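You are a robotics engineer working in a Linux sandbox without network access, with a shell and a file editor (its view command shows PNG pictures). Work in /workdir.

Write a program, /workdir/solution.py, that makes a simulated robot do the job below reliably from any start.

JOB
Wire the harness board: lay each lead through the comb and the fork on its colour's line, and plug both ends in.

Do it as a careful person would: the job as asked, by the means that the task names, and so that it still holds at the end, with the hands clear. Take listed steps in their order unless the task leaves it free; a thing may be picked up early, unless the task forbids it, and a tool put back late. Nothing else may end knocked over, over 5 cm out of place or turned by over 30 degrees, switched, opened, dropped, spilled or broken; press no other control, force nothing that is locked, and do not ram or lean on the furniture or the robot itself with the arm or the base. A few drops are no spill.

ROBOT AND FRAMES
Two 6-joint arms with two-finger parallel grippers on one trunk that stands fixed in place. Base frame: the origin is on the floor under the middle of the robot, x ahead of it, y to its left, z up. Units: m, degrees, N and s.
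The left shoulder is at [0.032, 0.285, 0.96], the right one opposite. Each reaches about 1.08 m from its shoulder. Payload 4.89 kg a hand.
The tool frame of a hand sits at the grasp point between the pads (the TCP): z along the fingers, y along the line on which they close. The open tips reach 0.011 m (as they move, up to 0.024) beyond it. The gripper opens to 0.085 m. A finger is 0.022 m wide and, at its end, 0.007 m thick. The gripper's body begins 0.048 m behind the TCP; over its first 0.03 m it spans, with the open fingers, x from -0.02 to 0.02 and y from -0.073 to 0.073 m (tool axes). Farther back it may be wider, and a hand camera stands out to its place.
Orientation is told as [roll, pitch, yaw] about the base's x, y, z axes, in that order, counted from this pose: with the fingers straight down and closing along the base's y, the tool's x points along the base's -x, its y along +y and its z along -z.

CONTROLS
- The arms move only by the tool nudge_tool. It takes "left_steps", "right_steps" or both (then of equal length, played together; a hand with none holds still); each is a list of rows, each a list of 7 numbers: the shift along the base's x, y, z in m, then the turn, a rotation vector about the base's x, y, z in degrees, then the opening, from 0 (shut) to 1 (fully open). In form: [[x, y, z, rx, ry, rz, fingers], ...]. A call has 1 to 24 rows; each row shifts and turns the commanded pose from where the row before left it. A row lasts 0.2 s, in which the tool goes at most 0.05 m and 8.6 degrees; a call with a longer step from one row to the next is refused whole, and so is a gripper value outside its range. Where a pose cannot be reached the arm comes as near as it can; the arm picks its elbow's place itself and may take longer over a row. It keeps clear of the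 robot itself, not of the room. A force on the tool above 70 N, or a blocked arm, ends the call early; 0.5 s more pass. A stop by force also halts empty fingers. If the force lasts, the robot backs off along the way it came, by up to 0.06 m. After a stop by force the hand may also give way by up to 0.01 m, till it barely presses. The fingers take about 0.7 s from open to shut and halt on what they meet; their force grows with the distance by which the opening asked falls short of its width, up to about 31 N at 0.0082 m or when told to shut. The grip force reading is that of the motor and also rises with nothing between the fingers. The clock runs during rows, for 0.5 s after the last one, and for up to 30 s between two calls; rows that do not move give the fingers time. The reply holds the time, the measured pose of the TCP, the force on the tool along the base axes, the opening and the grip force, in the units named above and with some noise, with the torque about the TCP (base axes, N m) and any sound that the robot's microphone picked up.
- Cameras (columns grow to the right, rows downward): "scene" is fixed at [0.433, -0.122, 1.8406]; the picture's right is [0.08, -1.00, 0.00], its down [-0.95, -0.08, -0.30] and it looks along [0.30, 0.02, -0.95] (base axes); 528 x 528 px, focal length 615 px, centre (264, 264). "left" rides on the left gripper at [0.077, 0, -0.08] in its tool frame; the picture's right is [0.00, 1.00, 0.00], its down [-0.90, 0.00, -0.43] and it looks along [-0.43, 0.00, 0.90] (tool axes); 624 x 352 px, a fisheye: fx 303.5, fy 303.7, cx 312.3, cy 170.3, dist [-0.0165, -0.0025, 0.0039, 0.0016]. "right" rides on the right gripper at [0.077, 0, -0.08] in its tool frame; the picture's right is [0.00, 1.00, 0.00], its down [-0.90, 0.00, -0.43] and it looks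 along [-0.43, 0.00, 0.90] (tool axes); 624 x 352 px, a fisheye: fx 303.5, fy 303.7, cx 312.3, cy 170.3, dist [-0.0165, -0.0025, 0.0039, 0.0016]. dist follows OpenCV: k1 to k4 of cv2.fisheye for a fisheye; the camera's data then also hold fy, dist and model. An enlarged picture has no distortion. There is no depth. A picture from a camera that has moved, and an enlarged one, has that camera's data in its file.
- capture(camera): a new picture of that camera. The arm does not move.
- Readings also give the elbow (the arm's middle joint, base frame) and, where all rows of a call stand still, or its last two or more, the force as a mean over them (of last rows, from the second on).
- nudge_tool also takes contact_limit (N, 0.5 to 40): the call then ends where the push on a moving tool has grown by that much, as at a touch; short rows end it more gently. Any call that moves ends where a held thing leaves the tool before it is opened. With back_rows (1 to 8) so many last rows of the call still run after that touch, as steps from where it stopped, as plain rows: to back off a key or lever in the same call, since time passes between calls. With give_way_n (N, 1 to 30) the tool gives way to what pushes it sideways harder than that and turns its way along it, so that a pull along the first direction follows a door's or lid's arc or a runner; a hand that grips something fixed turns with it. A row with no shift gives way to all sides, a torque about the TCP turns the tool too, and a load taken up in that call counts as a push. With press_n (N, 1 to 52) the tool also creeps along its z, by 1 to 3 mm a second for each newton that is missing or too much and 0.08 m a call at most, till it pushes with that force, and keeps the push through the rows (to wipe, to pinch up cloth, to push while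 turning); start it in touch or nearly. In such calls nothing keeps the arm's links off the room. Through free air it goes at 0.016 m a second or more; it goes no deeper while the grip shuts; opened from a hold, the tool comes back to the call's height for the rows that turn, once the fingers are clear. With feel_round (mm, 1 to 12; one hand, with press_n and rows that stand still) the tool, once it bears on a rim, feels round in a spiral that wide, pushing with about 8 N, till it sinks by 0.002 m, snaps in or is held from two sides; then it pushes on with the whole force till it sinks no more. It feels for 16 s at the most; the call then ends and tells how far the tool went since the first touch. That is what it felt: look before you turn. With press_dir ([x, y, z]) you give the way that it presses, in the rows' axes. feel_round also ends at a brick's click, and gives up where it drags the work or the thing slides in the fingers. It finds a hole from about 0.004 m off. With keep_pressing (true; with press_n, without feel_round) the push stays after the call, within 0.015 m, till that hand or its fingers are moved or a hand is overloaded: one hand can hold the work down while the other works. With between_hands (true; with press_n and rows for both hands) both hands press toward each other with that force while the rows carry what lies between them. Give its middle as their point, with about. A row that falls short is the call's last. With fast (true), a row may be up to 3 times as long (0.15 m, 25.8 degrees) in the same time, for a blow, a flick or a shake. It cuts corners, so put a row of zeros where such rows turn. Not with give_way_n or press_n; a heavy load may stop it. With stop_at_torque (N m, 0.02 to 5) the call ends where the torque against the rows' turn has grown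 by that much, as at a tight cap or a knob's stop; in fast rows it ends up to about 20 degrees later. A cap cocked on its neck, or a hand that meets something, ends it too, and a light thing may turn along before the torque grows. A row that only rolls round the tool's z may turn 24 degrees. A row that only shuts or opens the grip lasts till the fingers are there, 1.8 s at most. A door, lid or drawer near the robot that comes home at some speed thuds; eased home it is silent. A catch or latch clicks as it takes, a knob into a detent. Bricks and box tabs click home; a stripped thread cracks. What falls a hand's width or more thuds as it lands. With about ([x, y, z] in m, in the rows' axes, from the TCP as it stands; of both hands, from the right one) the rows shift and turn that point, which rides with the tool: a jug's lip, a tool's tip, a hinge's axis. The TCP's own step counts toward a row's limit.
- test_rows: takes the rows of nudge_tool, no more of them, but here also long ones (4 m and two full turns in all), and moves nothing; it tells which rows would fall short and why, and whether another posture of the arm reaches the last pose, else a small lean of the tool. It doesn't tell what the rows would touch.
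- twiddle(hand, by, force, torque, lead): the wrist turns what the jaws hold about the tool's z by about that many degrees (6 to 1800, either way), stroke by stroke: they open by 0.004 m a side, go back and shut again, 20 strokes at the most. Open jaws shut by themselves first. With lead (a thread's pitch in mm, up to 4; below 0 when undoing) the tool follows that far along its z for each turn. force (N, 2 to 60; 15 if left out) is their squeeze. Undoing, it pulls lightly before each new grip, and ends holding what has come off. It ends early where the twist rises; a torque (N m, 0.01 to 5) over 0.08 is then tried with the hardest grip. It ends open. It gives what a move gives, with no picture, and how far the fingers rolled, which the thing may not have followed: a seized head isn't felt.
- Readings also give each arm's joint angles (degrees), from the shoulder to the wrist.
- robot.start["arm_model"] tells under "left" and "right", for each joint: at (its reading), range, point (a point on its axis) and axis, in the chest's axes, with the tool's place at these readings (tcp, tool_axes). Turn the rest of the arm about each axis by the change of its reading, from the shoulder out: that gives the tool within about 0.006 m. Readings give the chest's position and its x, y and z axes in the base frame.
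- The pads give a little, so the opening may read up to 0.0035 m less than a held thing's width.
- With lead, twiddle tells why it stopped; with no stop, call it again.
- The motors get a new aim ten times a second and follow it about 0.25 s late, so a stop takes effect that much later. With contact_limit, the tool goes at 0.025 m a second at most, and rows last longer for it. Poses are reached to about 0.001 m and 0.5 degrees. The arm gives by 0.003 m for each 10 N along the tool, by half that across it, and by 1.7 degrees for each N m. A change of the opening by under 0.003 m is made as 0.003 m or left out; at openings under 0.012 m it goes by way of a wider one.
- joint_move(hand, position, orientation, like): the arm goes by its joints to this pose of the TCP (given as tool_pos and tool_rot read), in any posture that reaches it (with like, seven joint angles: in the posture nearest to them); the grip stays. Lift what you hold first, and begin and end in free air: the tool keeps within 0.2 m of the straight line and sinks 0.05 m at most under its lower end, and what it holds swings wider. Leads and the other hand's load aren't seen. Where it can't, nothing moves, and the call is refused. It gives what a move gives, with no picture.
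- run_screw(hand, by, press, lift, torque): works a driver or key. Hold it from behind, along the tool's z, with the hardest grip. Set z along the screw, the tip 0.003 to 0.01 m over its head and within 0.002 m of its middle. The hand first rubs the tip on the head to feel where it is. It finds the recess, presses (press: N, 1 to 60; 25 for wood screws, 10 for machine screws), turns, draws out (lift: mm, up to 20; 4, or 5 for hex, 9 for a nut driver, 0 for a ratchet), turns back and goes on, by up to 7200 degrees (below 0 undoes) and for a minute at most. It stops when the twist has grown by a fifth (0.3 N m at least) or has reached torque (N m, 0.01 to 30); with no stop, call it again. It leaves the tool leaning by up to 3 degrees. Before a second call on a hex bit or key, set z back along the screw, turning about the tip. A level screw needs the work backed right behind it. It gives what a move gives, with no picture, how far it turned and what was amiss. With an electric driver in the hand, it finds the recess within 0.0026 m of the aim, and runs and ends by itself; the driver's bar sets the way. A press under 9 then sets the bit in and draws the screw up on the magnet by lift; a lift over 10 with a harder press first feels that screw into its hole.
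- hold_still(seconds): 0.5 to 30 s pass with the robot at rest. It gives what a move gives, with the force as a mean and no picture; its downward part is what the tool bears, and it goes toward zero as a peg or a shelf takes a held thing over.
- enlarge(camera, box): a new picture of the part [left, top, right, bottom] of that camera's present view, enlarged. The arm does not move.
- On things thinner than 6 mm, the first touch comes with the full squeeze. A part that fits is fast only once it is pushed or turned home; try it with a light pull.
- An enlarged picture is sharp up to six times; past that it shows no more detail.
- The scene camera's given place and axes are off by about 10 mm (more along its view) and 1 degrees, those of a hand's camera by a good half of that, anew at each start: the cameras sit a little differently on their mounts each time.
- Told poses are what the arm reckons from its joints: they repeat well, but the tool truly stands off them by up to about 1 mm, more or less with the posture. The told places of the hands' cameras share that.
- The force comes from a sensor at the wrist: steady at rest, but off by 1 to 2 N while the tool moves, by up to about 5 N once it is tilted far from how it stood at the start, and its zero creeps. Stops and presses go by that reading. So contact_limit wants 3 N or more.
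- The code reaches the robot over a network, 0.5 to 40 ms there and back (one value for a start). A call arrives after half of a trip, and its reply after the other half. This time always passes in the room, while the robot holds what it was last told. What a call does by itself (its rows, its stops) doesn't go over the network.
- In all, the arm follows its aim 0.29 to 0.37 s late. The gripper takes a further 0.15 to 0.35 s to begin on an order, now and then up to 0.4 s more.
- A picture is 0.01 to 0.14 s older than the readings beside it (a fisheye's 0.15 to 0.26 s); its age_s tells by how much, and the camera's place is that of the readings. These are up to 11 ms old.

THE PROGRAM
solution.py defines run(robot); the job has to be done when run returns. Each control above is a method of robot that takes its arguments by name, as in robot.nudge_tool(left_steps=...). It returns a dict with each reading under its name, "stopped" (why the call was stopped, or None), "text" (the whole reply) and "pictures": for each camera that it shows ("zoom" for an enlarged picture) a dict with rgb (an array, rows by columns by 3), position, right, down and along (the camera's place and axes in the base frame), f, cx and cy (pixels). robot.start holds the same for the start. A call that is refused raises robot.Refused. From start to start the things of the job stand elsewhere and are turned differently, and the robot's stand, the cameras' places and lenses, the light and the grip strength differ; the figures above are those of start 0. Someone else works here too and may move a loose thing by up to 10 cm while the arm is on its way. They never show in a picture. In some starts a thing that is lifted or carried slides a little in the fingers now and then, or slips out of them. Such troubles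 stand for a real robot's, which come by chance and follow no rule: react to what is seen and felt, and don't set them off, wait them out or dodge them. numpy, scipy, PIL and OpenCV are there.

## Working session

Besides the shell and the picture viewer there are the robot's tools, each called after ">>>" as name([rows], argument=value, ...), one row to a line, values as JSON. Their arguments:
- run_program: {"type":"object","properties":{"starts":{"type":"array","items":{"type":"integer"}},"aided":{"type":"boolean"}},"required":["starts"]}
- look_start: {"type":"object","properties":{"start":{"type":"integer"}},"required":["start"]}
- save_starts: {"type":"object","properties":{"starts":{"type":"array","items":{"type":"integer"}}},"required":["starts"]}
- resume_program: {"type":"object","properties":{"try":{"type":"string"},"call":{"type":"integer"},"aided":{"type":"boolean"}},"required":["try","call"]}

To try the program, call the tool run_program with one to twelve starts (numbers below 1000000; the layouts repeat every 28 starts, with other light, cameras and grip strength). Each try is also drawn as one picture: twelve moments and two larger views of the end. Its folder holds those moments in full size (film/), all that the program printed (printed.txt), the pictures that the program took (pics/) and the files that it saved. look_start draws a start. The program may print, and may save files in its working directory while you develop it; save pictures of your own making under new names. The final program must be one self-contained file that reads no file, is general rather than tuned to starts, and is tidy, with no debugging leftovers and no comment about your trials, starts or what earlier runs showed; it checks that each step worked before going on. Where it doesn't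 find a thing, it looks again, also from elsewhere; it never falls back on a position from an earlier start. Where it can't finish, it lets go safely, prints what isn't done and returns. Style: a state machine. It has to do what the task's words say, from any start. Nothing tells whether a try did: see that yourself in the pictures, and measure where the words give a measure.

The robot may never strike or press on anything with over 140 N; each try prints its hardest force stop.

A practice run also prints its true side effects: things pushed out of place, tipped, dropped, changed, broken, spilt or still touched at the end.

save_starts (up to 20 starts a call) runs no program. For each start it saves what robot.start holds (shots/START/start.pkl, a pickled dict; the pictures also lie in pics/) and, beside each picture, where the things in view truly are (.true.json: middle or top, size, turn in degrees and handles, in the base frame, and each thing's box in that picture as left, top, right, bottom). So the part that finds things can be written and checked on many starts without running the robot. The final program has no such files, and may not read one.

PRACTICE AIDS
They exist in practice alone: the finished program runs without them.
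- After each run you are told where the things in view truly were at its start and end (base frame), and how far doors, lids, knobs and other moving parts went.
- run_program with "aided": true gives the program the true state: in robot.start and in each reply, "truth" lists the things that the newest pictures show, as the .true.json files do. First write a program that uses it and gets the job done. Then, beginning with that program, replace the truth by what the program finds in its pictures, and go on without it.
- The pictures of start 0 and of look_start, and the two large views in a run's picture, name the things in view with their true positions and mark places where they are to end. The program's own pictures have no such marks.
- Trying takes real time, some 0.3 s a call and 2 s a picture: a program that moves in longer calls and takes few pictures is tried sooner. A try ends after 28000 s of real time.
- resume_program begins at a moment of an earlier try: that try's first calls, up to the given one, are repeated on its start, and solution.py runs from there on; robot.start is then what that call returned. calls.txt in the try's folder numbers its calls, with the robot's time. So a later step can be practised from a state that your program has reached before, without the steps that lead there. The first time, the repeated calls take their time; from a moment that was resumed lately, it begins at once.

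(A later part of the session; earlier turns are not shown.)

```bash
cd /workdir; wc -l src/*.py; cat src/f_machine.py
```

```text
   215 src/a_geometry.py
   500 src/b_vision.py
   207 src/c_rig.py
   146 src/d_bench.py
   220 src/e_handling.py
   778 src/f_machine.py
  2066 total


# --------------------------------------------------------------------------
# The state machine
# --------------------------------------------------------------------------

PARKED = Pose((0.38, 0.50, 1.05), attitude(60))
SEARCHES = [(PARKED, "scene"), (Pose((0.25, 0.62, 1.05), attitude(60)), "scene"),
            (Pose((0.55, 0.20, 1.20), attitude(0)), "left"), (Pose((0.55, 0.20, 1.20), attitude(0)), "right")]
TILES = [mm(x, y, 0) for x in (200, -100) for y in (400, 0, -400)]
TILE_WIDTH = 0.42
END_OF = {"left": "junction", "right": "holder"}
STANDOFF = 24 * MM
PUSH_FORCE, PULL_FORCE, TAUT_FORCE = 28.0, 2.5, 5.0
PULLS = mm(3, 4.5, 6, 7.5)
CATENARY = 0.55
LAY_HEIGHTS = [mm(60, 22), mm(48, -5)]
WATCH_Y, WATCH_Z = 150 * MM, 260 * MM
CURLS = [((30, 40, 40, 30), mm(50, 42, 35, 32)), ((35, 35, 35, 25), mm(60, 50, 48, 42)),
         ((10, 0, 0, 0), mm(60, 50, 48, 42))]
IN_SLOT = SLOT_PITCH / 2 - MM
PULLING_HOOKS, HOLDING_HOOKS, PUSHING_HOOKS = (40,), (40, 30), (30, 20, 12)
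DRAW_FORCE, FLANK_FORCE, CORD_GIVE = 36.0, 19.5, 1.2 * MM
CARRY_Z = 130 * MM
FRONT_X, LANDING, DANGLE = -128 * MM, mm(-45, 410, 0), 15 * MM
MAX_SETBACKS = 18
MAX_RELOCATIONS = 4
MAX_CHART_PULLS, MAX_CHART_MOVES = 15, 25
MAX_BALKS = 2
MAX_STEPS = 500


def plug_at(boot, way, pitch=0.0):
    """The plug with its boot's end at this place and its nose along a level way, raised by pitch."""
    return Pose(boot, turn((bearing(way) - 90) * EZ) @ turn(pitch * EX)) @ Pose(-BOOT_END)


class Wiring:
    """Each state is a method that returns the next state; Trouble leads to recover."""

    def __init__(self, robot):
        self.rig = Rig(robot)
        self.overview = None
        self.bench = None
        self.line = None
        self.seated = {line: set() for line in LINES}
        self.lifted = set()
        self.wired = set()
        self.setbacks = collections.Counter()
        self.loose = {}
        self.held = {}
        self.awkward = set()
        self.relocations = collections.Counter()
        self.balks = []
        self.failed_lays = collections.Counter()
        self.caught = set()
        self.chart_home = None
        self.chart_moves = 0
        self.pushed_corners = []
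        self.disturbed = False

    def run(self):
        state = self.find_board
        for _ in range(MAX_STEPS):
            try:
                state = state()
            except (Trouble, self.rig.robot.Refused) as trouble:
                self.note(trouble)
                state = self.recover
            if state is None:
                break
        else:
            self.free(HANDS)
            self.park()
        missing = [line.name for line in LINES if line not in self.wired]
        print("Not wired: " + ", ".join(missing) if missing else "All four leads are wired.")
        if self.chart_off_home():
            print("The wiring chart is not back in its place.")

    def note(self, setback):
        print(f"{self.line.name if self.line else 'board'}: {setback}")
        self.setbacks[self.line] += 1

    def balk(self, hands, why, count=1):
        """Notes vain attempts at these hands' plugs where they lie, and gives the Trouble to raise."""
        self.balks += count * [(self.line, self.loose[hand].p) for hand in hands if hand in self.loose]
        return Trouble(why)

    def defiant(self, plug):
        """Whether this loose plug has defied the fingers where it lies."""
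        return sum(line is self.line and length(place - plug.p) < 25 * MM for line, place in self.balks) >= MAX_BALKS

    # Moves and looks that several states share

    def move(self, paths, gaps=None, **options):
        """A move that has to go through, with no plug lost on the way."""
        stopped = self.rig.move(paths, gaps, **options)
        if any(self.rig.gap(hand) < 10 * MM for hand in self.held):
            raise Trouble("a plug has slipped out of the fingers")
        if self.rig.heard("pop"):
            raise Trouble("a plug has been pulled out")
        if stopped:
            raise Trouble(stopped)

    def park(self, left=PARKED):
        """Takes the left hand to a pose in the base frame and the right one to its mirror image, if they are empty."""
        right = Pose(left.p * (1, -1, 1), attitude(-yaw_and_lean(left.R)[0]))
        paths = {hand: [self.rig.board.inv() @ pose] for hand, pose in zip(HANDS, (left, right)) if hand not in self.held}
        self.rig.move(paths, {hand: GRASP_GAP for hand in paths}, settle=1)

    def overlook(self):
        """Overlapping views of the bench from the scene camera."""
        size = np.array(self.overview.rgb.shape[1::-1])
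        half = size.min() / 5
        bench = self.overview.pixels(np.array([(x, y, 0.0) for x, y in itertools.product(*np.linspace(*BENCH_AREA, 20).T)]))
        middles = map(np.array, itertools.product(*np.linspace(half, size - half, 3).T))
        return [self.rig.zoom("scene", middle, half) for middle in middles
                if np.abs(bench - middle).max(axis=1).min() < 0.7 * half]

    def scout(self):
        """Views of the whole bench from the hands' cameras."""
        views = []
        for tile in TILES:
            hand = "left" if tile[1] >= 0 else "right"
            self.move({hand: [self.rig.within_reach(hand, looking_at(tile, TILE_WIDTH, attitude(0)), tile)]}, settle=2)
            views.append(self.rig.enlarge(hand, tile, TILE_WIDTH))
        self.park()
        return views

    def plug_of(self, hand):
        """Where the plug that is this hand's business is now."""
        if hand in self.held:
            return self.rig.tool(hand) @ self.held[hand]
        return self.loose.get(hand) or self.line.seat(END_OF[hand])

    def room(self, hand, with_chart=True):
        others = [plug for other, plug in self.loose.items() if other != hand]
        return Room(self.rig, hand, self.bench.relief(self.line, others, with_chart))

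    def spots(self, hand, room, near, change=0.0):
        return room.spots(near, self.plug_of(OTHER[hand]), self.line.cord_length, bool(self.seated[self.line]), change)

    def holding(self, hand, plug):
        """The tool pose that puts the held plug there, leaned if the arm needs it."""
        return self.rig.within_reach(hand, plug @ self.held[hand].inv(), plug(BOOT_END))

    def trailing(self, corners, height):
        """The right hand's pose from which the cord hangs in a flat catenary.

        The cord runs from a plug's boot over the corners, and passes the last one at this height.
        """
        legs = np.diff(level(np.array(corners)), axis=0)
        distance, way = np.linalg.norm(legs, axis=1).sum(), unit(legs[-1])
        first = (height - corners[0][2]) / distance - distance / CATENARY / 2
        last = math.asinh(self.line.cord_length / CATENARY + math.sinh(first))
        boot = (level(corners[-1]) + (CATENARY * (last - first) - distance) * way
                + (corners[0][2] + CATENARY * (math.cosh(last) - math.cosh(first))) * EZ)
        return self.holding("right", plug_at(boot, way, min(25.0, math.degrees(math.atan(math.sinh(last))))))

    def descend(self, tools, touch=3.5):
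        """Lowers the fingers the last bit, stopping at a touch."""
        stopped = self.rig.move({hand: [tool] for hand, tool in tools.items()}, step=3 * MM, contact_limit=touch)
        if any(length(self.rig.tool(hand).p - tool.p) > 6 * MM for hand, tool in tools.items()):
            raise self.balk([hand for hand in tools if hand in (stopped or "")], "something is in the fingers' way")

    def shut(self, plugs, width):
        """Shuts each hand on its plug."""
        self.rig.grip(plugs, 0.0)
        gripped = [hand for hand in plugs if abs(self.rig.gap(hand) - width) < 2.5 * MM]
        for hand in gripped:
            self.held[hand] = squared(self.rig.tool(hand).inv() @ plugs[hand])
            self.loose.pop(hand, None)
        if len(gripped) < len(plugs):
            raise self.balk(set(plugs) - set(gripped), "the fingers have missed a plug")

    def let_go(self, hand, gap):
        """Opens the fingers and lifts them clear."""
        self.rig.grip([hand], gap)
        self.held.pop(hand, None)
        self.lift_clear(hand)

    def lift_clear(self, hand):
        clear = backed(self.rig.tool(hand), 25 * MM)
        self.rig.go(hand, clear, self.rig.within_reach(hand, clear.shifted(max(0.0, HOVER - clear.p[2]) * EZ)))

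    def put_down(self, hand, room, way):
        """Sets the plug down and opens as wide as there is room, since its cord may turn it."""
        self.move({hand: way[:-1]}, step=25 * MM, **({"contact_limit": TAUT_FORCE} if self.seated[self.line] else {}))
        self.rig.go(hand, way[-1].shifted(-1.5 * MM * EZ), step=3 * MM, contact_limit=3.5)
        plug, width = self.plug_of(hand), round(self.rig.gap(hand), 3)
        self.let_go(hand, next((gap for gap in width + mm(24, 18, 12) if room.allows(way[-1], gap)), width + 8 * MM))
        self.loose[hand] = flat_plug(plug.p, bearing(plug.R[:, 1]))

    def set_aside(self, hand):
        """Puts the held plug down: near at hand if its lead is plugged in, else in front of the board."""
        room, tool, plug = self.room(hand), self.rig.tool(hand), self.plug_of(hand)
        near = plug if self.seated[self.line] else Pose((FRONT_X, plug.p[1], 0.0), plug.R)
        ways = (room.way_to(spot, tool, plug, self.rig.gap(hand)) for spot in self.spots(hand, room, near))
        way = next(filter(None, ways), None)
        if way is None:
            raise Trouble("there is no room")
        self.put_down(hand, room, way)

    def free(self, hands):
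        """Puts down what these hands hold, at worst right below them, and lifts them clear."""
        if len(self.held) == 2:
            tools = {hand: self.rig.tool(hand) for hand in HANDS}
            self.rig.move({hand: [Pose((x, tool.p[1], max(tool.p[2], CARRY_Z)), tool.R) for x in (tool.p[0], FRONT_X)]
                           for hand, tool in tools.items()}, contact_limit=10)
        for hand in hands:
            try:
                if hand in self.held:
                    self.set_aside(hand)
                elif self.rig.tool(hand).p[2] < HOVER:
                    self.rig.go(hand, backed(self.rig.tool(hand), 12 * MM))
                    self.let_go(hand, max(self.rig.gap(hand), GRASP_GAP))
            except Trouble as trouble:
                print(f"while freeing the {hand} hand: {trouble}")
            if hand in self.held:
                height = self.plug_of(hand).p[2] - TABLE_Z
                self.rig.go(hand, self.rig.tool(hand).shifted(-height * EZ), contact_limit=3.5)
                self.let_go(hand, self.rig.gap(hand) + 8 * MM)

    def reach_down(self, hand, tool, gap):
        self.move({hand: [backed(tool, APPROACH).shifted(40 * MM * EZ), backed(tool, APPROACH)]}, {hand: gap})
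        self.descend({hand: backed(tool, -2 * MM)})

    def pick(self, hand, room, spots):
        """Takes a loose plug so that it can be put on one of the spots, and gives the way there."""
        plug = self.loose[hand]
        holds = room.holds(plug)[:24]
        plans = ((tool, width, room.way_to(spot, tool, plug, width)) for spot in spots for tool, width in holds)
        tool, width, way = next((plan for plan in plans if plan[2]), (None, None, None))
        if way is None:
            raise self.balk([hand], "a plug lies where it cannot be taken", MAX_BALKS)
        self.reach_down(hand, tool, width + 6 * MM)
        self.shut({hand: plug}, width)
        return way

    def nip(self, hand, room, spots):
        """Moves a loose plug to the first of the spots to which there is a way."""
        self.relocations[self.line, hand] += 1
        if self.relocations[self.line, hand] % MAX_RELOCATIONS == 0:
            raise self.balk([hand], "a plug does not stay where it is put", MAX_BALKS)
        self.put_down(hand, room, self.pick(hand, room, spots))

    def front_spots(self, hand):
        """Where this hand may leave its plug for the other hand when it lays the lead out."""
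        side, room = SIDE[hand], self.room(OTHER[hand])
        landing = flat_plug(LANDING * (1, side, 1), 90 * side)
        for heading in (-90, -60, -30, 0, 30):
            near = flat_plug((FRONT_X, landing.p[1] - side * self.line.cord_length, TABLE_Z), heading * side)
            yield from itertools.islice(room.spots(near, landing, self.line.cord_length, False, 0.0), 6)

    def straddle(self, hand, tool, side):
        """Brings the open fingers astride the chart's edge, by a way round the front of its overhanging panel."""
        ready, here = backed(ajar(tool, side), 70 * MM), self.rig.tool(hand)
        far = backed(ready, 50 * MM).shifted(40 * MM * EZ)
        clear = Pose((min(here.p[0], far.p[0]), here.p[1], max(here.p[2], far.p[2])), here.R)
        self.move({hand: [self.rig.within_reach(hand, clear), far, ready]}, {hand: FULL_GAP})
        self.descend({hand: ajar(tool, side)}, 8)

    def withdraw(self, hand, side):
        """Takes the fingers off the chart's edge."""
        loose = backed(ajar(self.rig.tool(hand), side), 12 * MM)
        clear = backed(loose, 60 * MM)
        self.move({hand: [loose, clear, clear.shifted(40 * MM * EZ)]}, step=20 * MM)

    def chart_way(self, hand, goal, hooks):
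        """Tool poses that slide the chart's edge on this hand's side toward a goal, as far as there is reach."""
        room, chart = self.room(hand, with_chart=False), self.bench.chart
        step = (chart.inv() @ goal).six()
        ways = (room.chart_holds([chart @ Pose.of(share * step) for share in np.linspace(0, far, 5)], hand, hooks)
                for far in (1.0, 0.75, 0.5, 0.3))
        return next(filter(None, ways), None)

    def chart_off_home(self):
        """Whether the chart has been moved by the robot and stands well off its place."""
        if not self.chart_moves or self.bench.chart is None:
            return False
        off = self.chart_home.inv() @ self.bench.chart
        return length(off(CHART_MIDDLE) - CHART_MIDDLE) > 25 * MM or length(turn_vector(off.R)) > 12

    def chart_push(self):
        """A hand and its way to push the chart back toward its place, or None; a push that was in vain is not repeated."""
        offsets = {}
        for hand in HANDS:
            corner = (self.chart_home.inv() @ self.bench.chart)(SIDE[hand] * CHART_HALF * EY)
            if all(length(corner - earlier) > 15 * MM for earlier in self.pushed_corners):
                offsets[hand] = max(-corner[0], SIDE[hand] * corner[1] - CHART_HALF), corner
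        for hand, (offset, corner) in sorted(offsets.items(), key=lambda item: -item[1][0]):
            way = offset > 15 * MM and self.chart_way(hand, self.chart_home, PUSHING_HOOKS)
            if way:
                self.pushed_corners.append(corner)
                return hand, way
        return None
< truncated lines 305-506 >
....partial(self.unplug, "left", self.lay_out)
        if len(handy) == 2 and plugs[0].p[1] - plugs[1].p[1] > HANDS_APART:
            return self.look
        choices = handy or plugs
        plug = choices[self.setbacks[self.line] % len(choices)]
        hand = "left" if self.rig.board(plug.p)[1] > 0 else "right"
        self.loose = dict(zip((hand, OTHER[hand]), [plug] + [other for other in plugs if other is not plug]))
        if handy:
            return functools.partial(self.look, [hand], functools.partial(self.fetch, hand))
        if len(plugs) < 2:
            raise Trouble("a plug is not to be seen")
        return functools.partial(self.tug, hand)

    def look(self, hands=None, then=None):
        """Hovers over the lead's loose plugs and measures them closely."""
        hands = hands or list(self.loose)
        rooms = {hand: self.room(hand) for hand in hands}
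        unseen = list(hands)
        for swing in (0, 40, -40):
            self.move({hand: [rooms[hand].lookout(self.loose[hand], swing)] for hand in unseen},
                      {hand: GRASP_GAP for hand in unseen}, settle=2)
            for hand in list(unseen):
                guess = self.loose[hand]
                view = self.rig.enlarge(hand, guess.p, 0.09)
                if length(guess.p - self.line.seat(END_OF[hand]).p) < 35 * MM and sticks_in(view, self.line, END_OF[hand]):
                    self.seated[self.line].add(END_OF[hand])
                    return functools.partial(self.unplug, hand, self.plug_junction) if hand == "left" else self.choose
                plug = locate_plug(view, self.line.channel, guess)
                if plug is not None and length(plug.p - guess.p) < 15 * MM:
                    unseen.remove(hand)
                elif self.disturbed:
                    return self.survey
                self.loose[hand] = plug or guess
            if not unseen:
                self.awkward = {hand for hand in hands if rooms[hand].grasp(self.loose[hand]) is None}
                return then or (self.relocate if self.awkward else self.grasp)
        raise self.balk(unseen, "a plug is not where it was")

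    def unsnag(self):
        """Takes the next step toward freeing a cord that is caught in the slit along the chart's foot.

        It is drawn out at the slit's nearer end while the other hand holds the chart there.  Where that
        hand cannot reach, the plug is first brought forward and the chart's corner swung after it.
        """
        hand, chart = self.bench.snag(self.line), self.bench.chart
        plug, room, far_room = self.loose[hand], self.room(hand), self.room(OTHER[hand], with_chart=False)
        stops = far_room.chart_holds([chart], hand, HOLDING_HOOKS)
        draw = stops and room.draw(plug, stops[0])
        if draw:
            return functools.partial(self.draw_out, hand, stops[0], *draw)
        if stops or plug.p[0] > BOARD_HALF[0] + 100 * MM:
            spots = [flat_plug((x, plug.p[1], TABLE_Z + BODY_HALF[2]), 90 * SIDE[hand])
                     for x in BOARD_HALF[0] + mm(40, 55, 70) if abs(x - plug.p[0]) > 12 * MM]
            self.chart_moves += 1
            self.nip(hand, room, spots)
            return self.survey
        goals = (swung(chart, hand).shifted(-SIDE[hand] * inward * EY) for inward in mm(*range(10, 160, 10)))
        goal = next((goal for goal in goals if far_room.chart_holds([goal], hand, HOLDING_HOOKS, 20 * MM)), None)
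        way = goal and self.chart_way(hand, goal, PULLING_HOOKS)
        if way is None or self.chart_moves >= MAX_CHART_PULLS:
            raise Trouble("the chart does not come within reach")
        return functools.partial(self.slide_chart, hand, way)

    def draw_out(self, hand, stop, tool, width, way):
        """Pulls the plug away along the chart's foot until its cord has come easily for a good stretch.

        A grip on the flanks bears less; it is given up once the plug is far enough out to be taken lengthwise.
        """
        self.reach_down(hand, tool, width + 6 * MM)
        self.shut({hand: self.loose[hand]}, width)
        self.chart_moves, self.pushed_corners = self.chart_moves + 1, []
        self.straddle(OTHER[hand], stop, hand)
        self.move({hand: way[:1]}, settle=2)
        idle, easy = self.rig.force(hand), 0.0
        for pose in way[1:]:
            stopped = self.rig.go(hand, pose, step=3 * MM, settle=2, loaded=True)
            pull = length(self.rig.force(hand) - idle)
            easy = easy + DRAW_STROKE if pull < 3.5 else 0.0
            regrip = width < 2 * BODY_HALF[1] and abs(pose.p[1] - tool.p[1]) > 70 * MM
            if stopped or pull > (FLANK_FORCE if regrip else DRAW_FORCE) or easy > 55 * MM:
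                break
        eased = self.rig.tool(hand).shifted(-SIDE[hand] * pull * CORD_GIVE * EY)
        down = Pose((max(tool.p[0], eased.p[0]), eased.p[1], tool.p[2]), eased.R)
        self.rig.go(hand, eased, down.shifted(8 * MM * EZ), step=5 * MM)
        self.rig.go(hand, down, step=3 * MM, contact_limit=3.5)
        self.let_go(hand, width + 8 * MM)
        self.withdraw(OTHER[hand], hand)
        if easy < 55 * MM:
            raise Trouble("the cord has not come out of the chart's foot")
        return self.survey

    def slide_chart(self, hand, way):
        """Slides the chart along the table by its edge on this hand's side."""
        self.chart_moves += 1
        self.straddle(hand, way[0], hand)
        self.rig.go(hand, *way, step=5 * MM, contact_limit=10)
        self.withdraw(hand, hand)
        return self.survey

    def relocate(self):
        """Moves a plug that cannot be grasped as it lies to a spot where it can."""
        hand = max(self.awkward, key=lambda hand: self.loose[hand].p[0])
        room, change = self.room(hand), self.relocations[self.line, hand] % MAX_RELOCATIONS * 20 * MM
        self.nip(hand, room, self.spots(hand, room, self.loose[hand], change))
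        self.disturbed = True
        return self.look

    def tug(self, hand):
        """Brings a plug that the fingers cannot get at out into the open by its cord."""
        self.balks.clear()
        plug, cord = self.loose[hand], self.bench.cords[self.line]
        if length(cord[0] - plug.p) > length(cord[-1] - plug.p):
            cord = cord[::-1]
        room = Room(self.rig, hand, self.bench.relief(self.line, list(self.loose.values())))
        spots = list(self.spots(hand, room, plug))
        plans = ((tool, room.way_by_cord(spot, tool, plug)) for tool in room.cord_holds(cord) for spot in spots)
        tool, way = next((plan for plan in plans if plan[1]), (None, None))
        if way is None:
            raise Trouble("a cord lies where it cannot be taken")
        self.reach_down(hand, backed(tool, 2 * MM), CORD_GAP)
        self.rig.grip([hand], 0.0)
        self.rig.go(hand, *way, step=5 * MM, contact_limit=TAUT_FORCE)
        self.let_go(hand, CORD_GAP)
        return self.survey

    def fetch(self, hand):
        """Picks the lead up by this hand's plug alone."""
        self.pick(hand, self.room(hand), self.front_spots(hand))
        return self.lay_out

    def lay_out(self):
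        """Hoists the lead by the one plug in hand and lays it out afresh.

        The other plug is let down beyond the board's end; the held one goes in front of the board, for the other hand.
        """
        (hand, held), = self.held.items()
        side, cord_length = SIDE[hand], self.line.cord_length
        self.lifted.add(self.line)
        self.loose, self.balks = {}, []
        room, landing = self.room(hand), LANDING * (1, side, 1)
        ways = (room.way_to(spot, spot.shifted(HOVER * EZ) @ held.inv(), spot.shifted(HOVER * EZ), self.rig.gap(hand))
                for spot in self.front_spots(hand))
        way = next(filter(None, ways), None)
        if way is None:
            raise Trouble("there is no room to lay the lead out")

        def hanging(y, height):
            """The tool pose from which the other plug's nose hangs at this height."""
            bend = np.array([landing[0], y, height + cord_length + DANGLE])
            return self.rig.within_reach(hand, way[-1].shifted(bend - (way[-1] @ held)(2 * BOOT_END)), bend)

        self.park()
        self.move({hand: [backed(self.rig.tool(hand), APPROACH).shifted(40 * MM * EZ)]}, contact_limit=TAUT_FORCE)
        top, here = hanging(0.0, HOVER), self.rig.tool(hand)
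        self.move({hand: [Pose(here.p + 0.2 * (top.p - here.p), top.R)]}, step=10 * MM)
        self.move({hand: [top]}, contact_limit=TAUT_FORCE)
        self.move({hand: [hanging(landing[1], HOVER)]}, step=15 * MM, settle=8)
        self.move({hand: [hanging(landing[1], TABLE_Z), hanging(landing[1] - side * 0.1, TABLE_Z - 0.07), way[2]]},
                  step=12 * MM)
        self.put_down(hand, room, way[2:])
        return self.survey

    def grasp(self):
        tools = {hand: self.room(hand).grasp(plug) for hand, plug in self.loose.items()}
        self.move({hand: [backed(tool, 55 * MM), backed(tool, APPROACH)] for hand, tool in tools.items()}, settle=1)
        self.descend(tools)
        self.shut(dict(self.loose), 2 * BODY_HALF[0])
        self.lifted.add(self.line)
        self.move({hand: [self.rig.tool(hand).shifted(45 * MM * EZ)] for hand in tools}, contact_limit=10, settle=1)
        return self.carry if "left" in tools else self.lay_comb

    def carry(self):
        """Lifts the lead clear by both plugs and brings it before the junction, hanging over its comb slot."""
        line = self.line
        for hand in HANDS:
            self.look_at_hold(hand)
        left, right = (self.plug_of(hand)(BOOT_END) for hand in HANDS)
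        ready = line.seat("junction").shifted(-STANDOFF * EY)
        along, way = unit(level(right - left)), unit(level(line.comb - ready(BOOT_END)))
        apart, span = length(right - left), line.cord_length - 12 * MM
        sag = math.sqrt(3 / 8 * apart * max(0.0, line.cord_length - apart))
        height = max(CARRY_Z, PIN_HEIGHT + 25 * MM + sag)
        middle = np.array([((left[0] + right[0]) / 2 + ready.p[0]) / 2, (left[1] + right[1]) / 2, height])
        self.move({hand: [self.holding(hand, self.plug_of(hand).shifted((height - boot[2]) * EZ)),
                          self.holding(hand, plug_at(middle - SIDE[hand] * along * span / 2, -SIDE[hand] * along))]
                   for hand, boot in zip(HANDS, (left, right))}, contact_limit=10)
        above = ready.shifted(0.11 * EZ)
        self.move({"left": [self.holding("left", plug) for plug in (above, ready)],
                   "right": [self.holding("right", plug_at(above(BOOT_END) + span * unit(way + 0.25 * EZ), way, 20)),
                             self.trailing([ready(BOOT_END), line.comb - STANDOFF * EY], PIN_HEIGHT + 28 * MM)]}, step=30 * MM, settle=2)
        return self.plug_junction

    def plug_junction(self):
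        self.plug_in("left")
        return self.lay_comb if self.held else self.survey

    def lay_comb(self):
        self.look_at_hold("right")
        tool = self.rig.tool("right")
        if tool.p[2] < 0.1:
            self.move({"right": [tool.shifted(25 * MM * EZ + 5 * MM * EY)]}, contact_limit=10)
        if not self.lay([self.line.seat("junction")(BOOT_END), self.line.comb]):
            return self.lay_again("the cord does not drop into the comb")
        return self.lay_fork

    def lay_fork(self):
        if not self.lay([self.line.seat("junction")(BOOT_END), self.line.comb, self.line.fork]):
            return self.lay_again("the cord does not drop into the fork")
        return self.lay_slack

    def lay_slack(self):
        """Brings the plug before its holder, turned aside on the way so that the spare cord curls up behind it.

        Pushed straight back, the cord would slide through the fork and arch out of the comb.
        The plug's nose is kept raised, which bends the cord down onto the board.
        """
        line = self.line
        pitches, heights = CURLS[self.failed_lays[line] % len(CURLS)]
        free = line.cord_length - length(line.comb - line.seat("junction")(BOOT_END)) - length(line.fork - line.comb)
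        way, side = unit(line.fork - line.comb), np.sign(line.bow)
        askew = turn(-45 * side * EZ) @ -EY
        ready = line.seat("holder").shifted(STANDOFF * EY)
        boots = [line.fork + (free - 24 * MM) * way, line.fork + 0.8 * free * turn(line.bow * EZ) @ -EY,
                 level(ready(BOOT_END)) + mm(15 * side, -8, 0), level(ready(BOOT_END))]
        plugs = map(plug_at, boots + np.outer(heights, EZ), (way, askew, askew, -EY), pitches)
        with self.kept_in_comb():
            self.move({"right": [self.holding("right", plug) for plug in plugs] + [ready @ self.held["right"].inv()]},
                      step=20 * MM, settle=2)
        if self.strays([line]):
            return self.lay_again("the cord has come out of a slot")
        return self.plug_holder

    def plug_holder(self):
        with self.kept_in_comb():
            self.plug_in("right")
        self.wired.add(self.line)
        return self.survey

    def unplug(self, hand, then):
        """Pulls a plug out of its socket."""
        seat = self.line.seat(END_OF[hand])
        tool, inward = grasps(seat)[0], seat.R[:, 1]
        self.move({hand: [backed(tool, HOVER), backed(tool, APPROACH)]}, {hand: GRASP_GAP}, settle=1)
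        self.descend({hand: tool})
        self.shut({hand: seat}, 2 * BODY_HALF[0])
        self.rig.go(hand, tool.shifted(-STANDOFF * inward), step=2 * MM, contact_limit=40)
        if (tool.p - self.rig.tool(hand).p) @ inward < STANDOFF / 2:
            self.let_go(hand, 27 * MM)
            raise Trouble(f"the plug does not come out of the {END_OF[hand]}")
        self.seated[self.line].discard(END_OF[hand])
        return then

    def inspect(self):
        """Checks that every cord still lies in its slots; one that seems not to is looked at once more."""
        doubtful = self.strays(self.wired) if self.wired else set()
        strays = [line for line in LINES if line in doubtful and self.strays([line])]
        for line in strays:
            self.line = line
            self.note("the cord has come out of a slot")
            self.failed_lays[line] += 1
            self.wired.remove(line)
        self.park()
        return self.survey if strays else None

    def recover(self):
        """Frees the hands; a lead that has been left hanging by one plug is laid out afresh instead."""
        emptied = [hand for hand in self.held if self.rig.gap(hand) < 1.5 * MM]
        for hand in emptied:
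            self.loose[hand] = self.plug_of(hand)
            del self.held[hand]
        self.free([hand for hand in HANDS if not emptied or hand not in self.held])
        if self.held:
            return self.lay_out
        if self.setbacks[None] >= MAX_SETBACKS:
            self.park()
            return None
        return self.survey if self.bench else self.find_board


def run(robot):
    Wiring(robot).run()
```

```bash
cd /workdir; cat src/e_handling.py
```

```text
# --------------------------------------------------------------------------
# Ways to take a plug, a cord or the chart, and to put them down
# --------------------------------------------------------------------------

GRIP_AXES = np.array([[0.0, -1.0, 0.0], [-1.0, 0.0, 0.0], [0.0, 0.0, -1.0]])
GRASP_GAP = 25 * MM
CORD_GAP = 18 * MM
OPEN_FINGERTIP, WIDE_FINGERTIP = 22.8 * MM, 11 * MM
MAX_LEAN = 56.0
APPROACH = 16 * MM
HOVER = 85 * MM
HANDS_APART = 0.26
NEAREST_X = -140 * MM
DRAW_STROKE = 10 * MM


def grasps(plug):
    """Tool poses that take a plug by its flanks so that it can be plugged in, if it lies on a wide face."""
    if abs(plug.R[2, 0]) > math.sin(math.radians(16)):
        return []
    flat = flat_plug(plug.p, bearing(plug.R[:, 1]))
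    pitch = math.degrees(math.asin(plug.R[2, 1]))
    return [flat @ Pose(R=turn(tilt * EX)) @ Pose(mm(-ahead, aside, depth), GRIP_AXES).inv()
            for tilt in ([0.0] if abs(pitch) < 6 else [pitch, pitch / 2])
            for depth in (17.8, 21.0) for ahead in (4, 6.5, 2) for aside in (0, 1.5, -1.5)]


def pinches(plug):
    """(tool pose, width held) of the ways to pick a plug up however it lies.

    Lengthwise, the fingertips rest on the nose and the boot and nip the body's ends;
    that needs no room beside the plug and lets the hand lean far.
    """
    across = min((0, 2), key=lambda axis: abs(plug.R[2, axis]))
    ends = np.vstack([NOSE_CORNERS, BOOT_CORNERS]) @ plug.R.T
    ways = []
    for lean, aside, axis, sign in itertools.product(range(-49, 50, 7), mm(0, 4, -4, 7, -7), (1, across), (1, -1)):
        y = sign * plug.R[:, axis]
        z = turn(lean * y) @ unit(y * y[2] - EZ)
        R = np.column_stack([np.cross(y, z), y, z])
        short = (ends @ -z).max() if axis == 1 else 0.0
        cost = abs(lean) + abs(aside) / MM + abs(yaw_and_lean(R)[0]) / 30
        ways.append((cost, Pose(plug.p - (short + OPEN_FINGERTIP) * z + aside * R[:, 0], R), 2 * BODY_HALF[axis]))
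    return [way[1:] for way in sorted(ways, key=lambda way: way[0])]


def squared(held):
    """A plug's pose in the tool frame once the pads have squared it up and centred it."""
    axis = held.R[:, np.abs(held.R[1]).argmax()]
    return Pose(held.p * (1, 0, 1), turn(np.degrees(np.cross(axis * np.sign(axis[1]), EY))) @ held.R)


def releases(spot):
    """Poses on the ground from which a plug comes to lie flat on the spot."""
    for roll in (0, 180, 22, -22, 158, -158):
        plug = spot @ Pose(R=turn(roll * EY))
        yield plug.shifted((ground_z(spot.p) - plug(BODY_CORNERS)[:, 2].min()) * EZ)


def backed(tool, distance):
    return tool @ Pose(-distance * EZ)


def astride(side, hook, height, lean):
    """A tool pose (chart frame) with the open fingers astride one edge of the panel and the outer pad on it.

    The hand is turned inward by the hook angle, which brings that pad behind the panel.
    """
    edge = np.array([height * math.tan(math.radians(CHART_LEAN)), SIDE[side] * CHART_HALF, height])
    R = turn(-SIDE[side] * hook * EZ) @ attitude(0, -lean * EY)
    return Pose(edge - R @ (0.0, SIDE[side] * FULL_GAP / 2, WIDE_FINGERTIP - (12 + hook / 3) * MM), R)


def ajar(tool, side):
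    """A pose astride the chart's edge, with the pad a little off it."""
    return tool @ Pose(SIDE[side] * 12 * MM * EY)


def swung(chart, side):
    """Where the chart comes to stand when its corner on this side is drawn up to the board."""
    pivot = chart(-0.41 * SIDE[side] * CHART_HALF * EY)
    for angle in range(30):
        turned = Pose(pivot, turn(SIDE[side] * angle * EZ)) @ chart.shifted(-pivot)
        if turned(SIDE[side] * CHART_HALF * EY)[0] < BOARD_HALF[0] + 19 * MM:
            break
    return turned


class Room:
    """What one hand can do with one plug among the things on the bench."""

    def __init__(self, rig, hand, relief):
        self.rig, self.hand, self.relief = rig, hand, relief

    def allows(self, tool, gap, spare_reach=5 * MM, spare_height=0.3 * MM):
        yaw, lean = yaw_and_lean(tool.R)
        return (abs(yaw) <= MAX_YAW and length(lean) <= MAX_LEAN
                and min(self.rig.slack(self.hand, pose) for pose in (tool, backed(tool, 0.05))) > spare_reach
                and self.rig.forearm_height(self.hand, tool) > PIN_HEIGHT
                and self.relief.clearance(tool(hand_points(gap))) > spare_height)

    def lookout(self, plug, swing):
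        """A pose over the plug from which the camera sees it, from its cord's side unless swung round."""
        yaw = np.clip(bearing(plug.R[:, 1]), -MAX_YAW, MAX_YAW)
        yaw += swing if abs(yaw + swing) <= MAX_YAW else -2 * swing
        for height in HOVER + mm(0, 30, 60, 100, 150):
            tool = self.rig.within_reach(self.hand, Pose(plug.p + height * EZ, attitude(yaw)), plug.p)
            if self.relief.clearance(tool(hand_points(GRASP_GAP))) > 12 * MM:
                return tool
        raise Trouble("there is no room to look at a plug")

    def grasp(self, plug):
        return next((tool for tool in grasps(plug) if self.allows(tool, GRASP_GAP)), None)

    def holds(self, plug):
        """The ways to pick the plug up that have room, else those that only graze something."""
        ways = pinches(plug)
        for spare in mm(0.3, -2):
            free = [(tool, width) for tool, width in ways if self.allows(tool, width + 6 * MM, spare_height=spare)]
            if free:
                break
        return free

    def cord_holds(self, cord):
        """Tool poses that take a cord where it lies, from near its first point on."""
        for index in range(16, len(cord) - 16, 4):
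            heading = bearing(cord[index + 6] - cord[index - 6])
            for yaw in sorted((heading, heading - math.copysign(180, heading)), key=abs):
                tool = Pose(level(cord[index]) + (ground_z(cord[index]) + FINGERTIP) * EZ, attitude(yaw))
                if all(self.allows(tool, gap) for gap in (CORD_GAP, CORD_GAP / 2, 0.0)):
                    yield tool

    def chart_holds(self, charts, side, hooks, spare_reach=2 * MM):
        """The tool poses astride the chart's edge at each of its places, or None."""
        for hook, lean, height in itertools.product(hooks, (35, 45, 50), mm(50, 65, 80)):
            tools = [chart @ astride(side, hook, height, lean) for chart in charts]
            if all(self.allows(ajar(tool, side).shifted(-8 * MM * EZ), FULL_GAP, spare_reach) for tool in tools):
                return tools
        return None

    def suits(self, spot):
        """Whether a plug could be let go of here and grasped again."""
        gaps = GRASP_GAP + (mm(8, 24) if spot.p[2] > 0 else mm(8))
        return self.relief.bare(spot) and all(self.allows(grasps(spot)[0], gap, 15 * MM) for gap in gaps)

    def spots(self, plug, partner, cord_length, tethered, change):
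        """Places where the plug would lie ready to be grasped, at least a change away, the handiest first.

        The partner is the lead's other plug; unless it is tethered, the cord may drag it.
        """
        usual = 90 * SIDE[self.hand]
        present = bearing(plug.R[:, 1])
        x, y = np.meshgrid(np.arange(NEAREST_X, 0.26, 6 * MM), np.arange(-0.46, 0.46, 12 * MM))
        points = np.column_stack([x.ravel(), y.ravel(), np.zeros(x.size)])
        points[:, 2] = ground_z(points) + BODY_HALF[2]
        ranked = []
        for heading in (present, usual, 0):
            boots = points + flat_plug(np.zeros(3), heading)(BOOT_END)
            slack = cord_length - np.linalg.norm(boots - partner(BOOT_END), axis=1)
            away = np.linalg.norm(points - plug.p, axis=1) + 0.4 * MM * abs(heading - present)
            cost = (away + 1.5 * np.maximum(0, 12 * MM - slack) + 25 * MM * (points[:, 2] > 0)
                    + 0.3 * MM * abs(heading - usual))
            fair = slack > 50 * MM if tethered else (points[:, 1] - partner.p[1]) * SIDE[self.hand] > HANDS_APART + 0.02
            fair &= away >= change
            ranked += [(price, point, heading) for price, point in zip(cost[fair], points[fair])]
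        spots = (flat_plug(point, heading) for _, point, heading in sorted(ranked, key=lambda entry: entry[0]))
        return itertools.islice(filter(self.suits, spots), 60)

    def way_to(self, spot, tool, plug, width):
        """Poses that carry the plug, held by this tool pose, over to the spot and down; or None."""
        held = tool.inv() @ plug
        points = np.vstack([hand_points(width), held(PLUG_CORNERS)])
        for release in releases(spot):
            down = release @ held.inv()
            sunk = ground_z(spot.p) + 0.5 * MM - down(hand_points(width + 8 * MM))[:, 2].min()
            down = down.shifted(np.clip(sunk, 0.0, 5 * MM) * EZ)
            if not self.allows(down, width + 8 * MM):
                continue
            for lift in mm(20, 40, 60, 80, 110):
                a, b = (backed(pose, APPROACH).shifted((lift - APPROACH) * EZ) for pose in (tool, down))
                over = [between(a, b, share) for share in np.linspace(0, 1, 4 + int(length(b.p - a.p) / 0.01))]
                if all(self.relief.clearance(pose(points)) > 8 * MM and self.rig.slack(self.hand, pose) > 0
                       for pose in over):
                    return [backed(tool, APPROACH), a, b, backed(down, APPROACH), down]
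        return None

    def way_by_cord(self, spot, tool, plug):
        """Poses that draw the plug back by its cord, dangle it over to the spot and lower it; or None."""
        down = tool.shifted(spot.p - plug.p)
        down.p[2] = ground_z(down.p) + FINGERTIP + 8 * MM
        if length(spot.p - plug.p) < 40 * MM or not self.allows(down, CORD_GAP):
            return None
        back = tool.shifted(25 * MM * (unit(level(tool.p - plug.p)) + EZ))
        return [back] + [self.rig.within_reach(self.hand, pose.shifted(0.1 * EZ)) for pose in (back, down)] + [down]

    def draw(self, plug, other_tool):
        """(tool pose, width held, way) to draw a plug outward beside the other, open hand; or None."""
        fence = KDTree(other_tool(hand_points(FULL_GAP)))
        holds = sorted(self.holds(plug), reverse=True, key=lambda hold: (
            min(fence.query(hold[0](hand_points(hold[1])))[0].min(), 25 * MM), hold[1]))
        plans = ((tool, width, self.way_out(tool, plug, width, fence)) for tool, width in holds)
        return next((plan for plan in plans if plan[2]), None)

    def way_out(self, tool, plug, width, fence):
        """Poses, a stroke apart, that draw the held plug outward as near to the board as there is room; or None.

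        The fence holds the points of the other hand.  A plug held by its flanks is cocked on the
        way, which keeps it from being drawn out of the fingers.
        """
        side = SIDE[self.hand]
        cock = math.copysign(40, yaw_and_lean(tool.R)[0]) * (width < 2 * BODY_HALF[1])
        travels = np.arange(0.0, BENCH_AREA[1][1] - 100 * MM - abs(tool.p[1]), DRAW_STROKE)
        for x in BOARD_HALF[0] + mm(10, 18, 26, 34, 45):
            way = [tool.shifted((share * (x - plug.p[0]), side * travel, (8 + 14 * share) * MM)) @ Pose(R=turn(cock * share * EZ))
                   for travel, share in zip(travels, np.minimum(1.0, travels / 0.05))]
            if all(self.allows(pose, width) and fence.query(pose(hand_points(width)))[0].min() > 10 * MM for pose in way):
                return way
        return None
```

```bash
cd /workdir; sed -n 300,510p src/f_machine.py
```

```text
        tool = self.rig.tool(hand)
        plug = tool @ self.held[hand]
        view = self.rig.enlarge(hand, plug(10 * MM * EY), 75 * MM)
        starts = [plug @ Pose(mm(0, ahead, -lower), turn(pitch * EX))
                  for pitch in (0, 20, -20) for ahead, lower in ((0, 0), (5, 0), (-5, 0), (0, 4))]
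        plug, share = best_plug_fit(view, self.line.channel, starts, spread(mm(0.7, 4, 4), (10, 0.4, 0.4)), tool)
        if share < 0.55:
            raise Trouble("the plug does not sit properly in the fingers")
        self.held[hand] = tool.inv() @ plug
        if self.held[hand].p[2] > FINGERTIP + 4 * MM:
            raise Trouble("the plug has slid to the fingertips")
        return view

    def plug_in(self, hand):
        """Pushes the plug in from the standoff till it snaps home and bears a light pull; another plug in hand goes along."""
        seat = self.line.seat(END_OF[hand])
        inward = seat.R[:, 1]
        followers = {other: self.rig.tool(other).shifted(STANDOFF * inward) for other in self.held if other != hand}

        def at(depth):
            return {name: [pose.shifted(depth * inward)] for name, pose in {hand: home, **followers}.items()}

        for _ in range(4):
            view = self.look_at_hold(hand)
            seen = view.camera.inv() @ self.rig.tool(hand)
            align_view(view, mm(2.4, 1.5, 0.8, 0.5), spread(1.5 * MM, 0.1))
            home = seat @ (view.camera @ seen @ self.held[hand]).inv() @ self.rig.tool(hand)
            if not clears_board(home(hand_points(2 * BODY_HALF[0]))):
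                raise Trouble("the plug has slid too far in the fingers")
            if length(at(-STANDOFF)[hand][0].p - self.rig.tool(hand).p) < 5 * MM:
                self.move(at(-13 * MM), settle=2)
                idle = self.rig.force(hand) @ inward
                self.rig.move(at(14 * MM), step=2 * MM, loaded=True, contact_limit=PUSH_FORCE)
                depth = (self.rig.tool(hand).p - home.p) @ inward
                for pull in PULLS if self.rig.heard("snap") else ():
                    self.move(at(depth - pull), settle=3, loaded=True)
                    if self.rig.force(hand) @ inward - idle > PULL_FORCE:
                        self.move(at(depth - 1.2 * MM))
                        self.seated[self.line].add(END_OF[hand])
                        return self.let_go(hand, 27 * MM)
            self.move(at(-STANDOFF), step=10 * MM, settle=2)
        raise Trouble(f"the plug does not go home in the {END_OF[hand]}")

    @staticmethod
    def watching(x, y=WATCH_Y):
        """The left hand's pose whose camera looks down the board from over this place."""
        R = attitude(90, -45 * EX)
        return Pose(np.array([x, y, WATCH_Z]) - R @ CAMERA_MOUNT.p, R)

    def lay(self, corners):
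        """Sights the cord over the last corner, a slot, and lowers it in; tells whether it went in.

        The cord is stiff and wavy, so the hand's aim is corrected by what the other hand's camera sees.
        """
        *before, gate = corners
        ways = unit(np.diff(level(np.array(corners)), axis=0))
        camera = self.watching(*(gate - min(0.115, WATCH_Y - gate[1]) * ways[-1])[:2])
        aim, wanted = gate.copy(), 6 * MM * (ways[-1] - ways[0])[0]
        over, within = LAY_HEIGHTS[self.failed_lays[self.line] % len(LAY_HEIGHTS)]

        def offset(*heights):
            self.move({"left": [camera] * len(heights),
                       "right": [self.trailing([*before, aim], height) for height in heights]}, step=25 * MM, settle=2)
            view = self.rig.enlarge("left", gate + heights[-1] * EZ, 0.11)
            return cord_offset(view, self.line.channel, gate, heights[-1])

        for _ in range(10):
            seen = offset(over)
            if seen is None:
                break
            aim -= np.clip(1.2 * (seen - wanted), -18 * MM, 18 * MM) * EX
            if abs(seen - wanted) < 4 * MM:
                seen = offset(over, within)
                if seen is None or abs(seen) < IN_SLOT:
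                    return seen is not None
                self.move({"right": [self.trailing([*before, aim], over)]}, step=25 * MM)
                wanted -= math.copysign(5 * MM, seen)
                aim -= math.copysign(6 * MM, seen) * EX
        return False

    def lay_again(self, why):
        self.note(why)
        self.failed_lays[self.line] += 1
        if self.setbacks[self.line] % 3 == 0:
            return self.recover
        return self.lay_comb

    @contextlib.contextmanager
    def kept_in_comb(self):
        """If this cord has failed to stay in before, the left fingers stand over it meanwhile, astride the comb."""
        if self.failed_lays[self.line]:
            tool = Pose(self.line.comb + (3 * CORD_RADIUS + FINGERTIP) * EZ, attitude(0))
            self.move({"left": [backed(tool, HOVER)]}, {"left": 30 * MM}, settle=2)
            self.rig.go("left", tool, step=5 * MM, contact_limit=6)
        try:
            yield
        finally:
            if self.failed_lays[self.line]:
                self.rig.go("left", backed(self.rig.tool("left"), HOVER), step=10 * MM)

    def strays(self, lines):
        """Those of the lines whose cord is not seen to lie in both of its slots.

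        It takes two views to tell; more are taken while a pin or another cord may be in the way.
        """
        tops = {line: PIN_HEIGHT / 2 + 2 * MM * min(self.failed_lays[line], 5) for line in lines}
        doubtful = [(line, gate) for line in lines for gate in (line.comb, line.fork)]
        middle = np.mean([gate for _, gate in doubtful], axis=0)
        views = []
        for x in middle[0] + mm(45, -45, 0, 90, -90):
            self.move({"left": [self.watching(x)]}, settle=2)
            views.append(self.rig.enlarge("left", middle, 0.2))
            doubtful = [(line, gate) for line, gate in doubtful
                        if not any(lies_in(view, views[-1], line.channel, gate, tops[line]) for view in views[:-1])]
            if not doubtful:
                break
        return {line for line, _ in doubtful}

    # States

    def find_board(self):
        """Finds the board roughly, with whichever camera shows all of it."""
        self.line = None
        for place, camera in SEARCHES:
            self.park(place)
            picture = self.rig.robot.capture(camera=camera)["pictures"][camera]
            distance = (picture["position"][2] - np.mean(BENCH_HEIGHTS)) / -picture["along"][2]
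            for board in board_guesses(picture, distance):
                view = View(picture, board.inv() @ told_camera(picture))
                if acquire(view, distance) > 130:
                    self.rig.board, self.overview = board, view if camera == "scene" else None
                    return self.calibrate
        raise Trouble("the board is not to be seen")

    def calibrate(self):
        """Looks at the board from several sides to learn its exact pose and the cameras' errors."""
        rig, shots = self.rig, []
        targets = {"left": mm(0, 215, 10), "right": mm(0, -225, 10)}
        for yaw, lean, distance in ((90, (0, 0), 0.32), (90, (-28, 0), 0.27), (10, (0, -25), 0.25), (-50, (0, -5), 0.26)):
            self.move({hand: [rig.within_reach(hand, looking_at(targets[hand], distance, attitude(
                yaw * SIDE[hand], (lean[0] * SIDE[hand], lean[1], 0))), targets[hand])] for hand in HANDS},
                {hand: FULL_GAP for hand in HANDS}, settle=2)
            for hand in HANDS:
                view = rig.enlarge(hand, targets[hand], 0.3)
                if acquire(view, distance) > 60:
                    mount = rig.told(hand) @ CAMERA_MOUNT
                    shots.append((hand, mount, view.camera @ told_camera(view.picture).inv() @ mount))
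            if shots:
                rig.board, mount_errors, _ = solve_mounts(rig.board, shots)
                rig.mount_error.update(mount_errors)
        if any(sum(shot[0] == hand for shot in shots) < 2 for hand in HANDS):
            raise Trouble("the hands' cameras do not make out the board")
        if self.overview:
            rig.scene_error = rig.board @ self.overview.camera @ told_camera(self.overview.picture).inv()
        return self.survey

    def survey(self):
        """Maps the bench and chooses the next lead: one that is begun, else the topmost and nearest."""
        self.line, self.loose, self.disturbed = None, {}, False
        self.park()
        views = self.overlook() if self.overview else self.scout()
        for line, ends in self.seated.items():
            ends -= {end for end in ends if not shows_seated(views, line, end)}
        self.wired = {line for line in self.wired if len(self.seated[line]) == 2}
        todo = [line for line in LINES if line not in self.wired and self.setbacks[line] < MAX_SETBACKS]
        bench = Bench(views, self.seated)
        if any(len(bench.plugs[line]) + len(self.seated[line]) < 2 for line in todo):
            bench = Bench(self.scout() + views, self.seated)
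        self.bench, self.chart_home = bench, self.chart_home or bench.chart
        self.caught = {line for line in todo if bench.snag(line) and (line in self.caught or not self.chart_moves)}
        if self.chart_off_home() and self.chart_moves < MAX_CHART_MOVES and not self.caught:
            push = self.chart_push()
            if push:
                return functools.partial(self.slide_chart, *push)
        if not todo:
            return self.inspect
        found = [line for line in todo if bench.plugs[line] or self.seated[line]]
        if not found:
            self.setbacks.update(todo)
            raise Trouble("no loose lead is to be seen")
        self.line = min(found, key=lambda line: (
            line not in self.lifted,
            bench.burden(line) + 0.2 * self.setbacks[line] + (line in self.caught) * (-0.9 if self.chart_moves else 0.9),
            max((plug.p[0] for plug in bench.plugs[line]), default=0.0)))
        return self.choose

    def choose(self):
        """Decides how to get hold of the lead."""
        plugs, seated = self.bench.plugs[self.line], self.seated[self.line]
        if "holder" in seated:
            return functools.partial(self.unplug, "right", self.lay_comb if "junction" in seated else self.recover)
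        self.loose = dict(zip(HANDS[-len(plugs):], plugs))
        handy = [plug for plug in plugs if not self.defiant(plug)]
        snag = self.line in self.caught and self.bench.snag(self.line)
        if snag in self.loose:
            return (functools.partial(self.tug, snag) if self.defiant(self.loose[snag])
                    else functools.partial(self.look, [snag], self.unsnag))
        if seated:
            return self.look if handy else functools.partial(self.unplug, "left", self.lay_out)
        if len(handy) == 2 and plugs[0].p[1] - plugs[1].p[1] > HANDS_APART:
            return self.look
        choices = handy or plugs
        plug = choices[self.setbacks[self.line] % len(choices)]
        hand = "left" if self.rig.board(plug.p)[1] > 0 else "right"
        self.loose = dict(zip((hand, OTHER[hand]), [plug] + [other for other in plugs if other is not plug]))
        if handy:
            return functools.partial(self.look, [hand], functools.partial(self.fetch, hand))
        if len(plugs) < 2:
            raise Trouble("a plug is not to be seen")
        return functools.partial(self.tug, hand)
```

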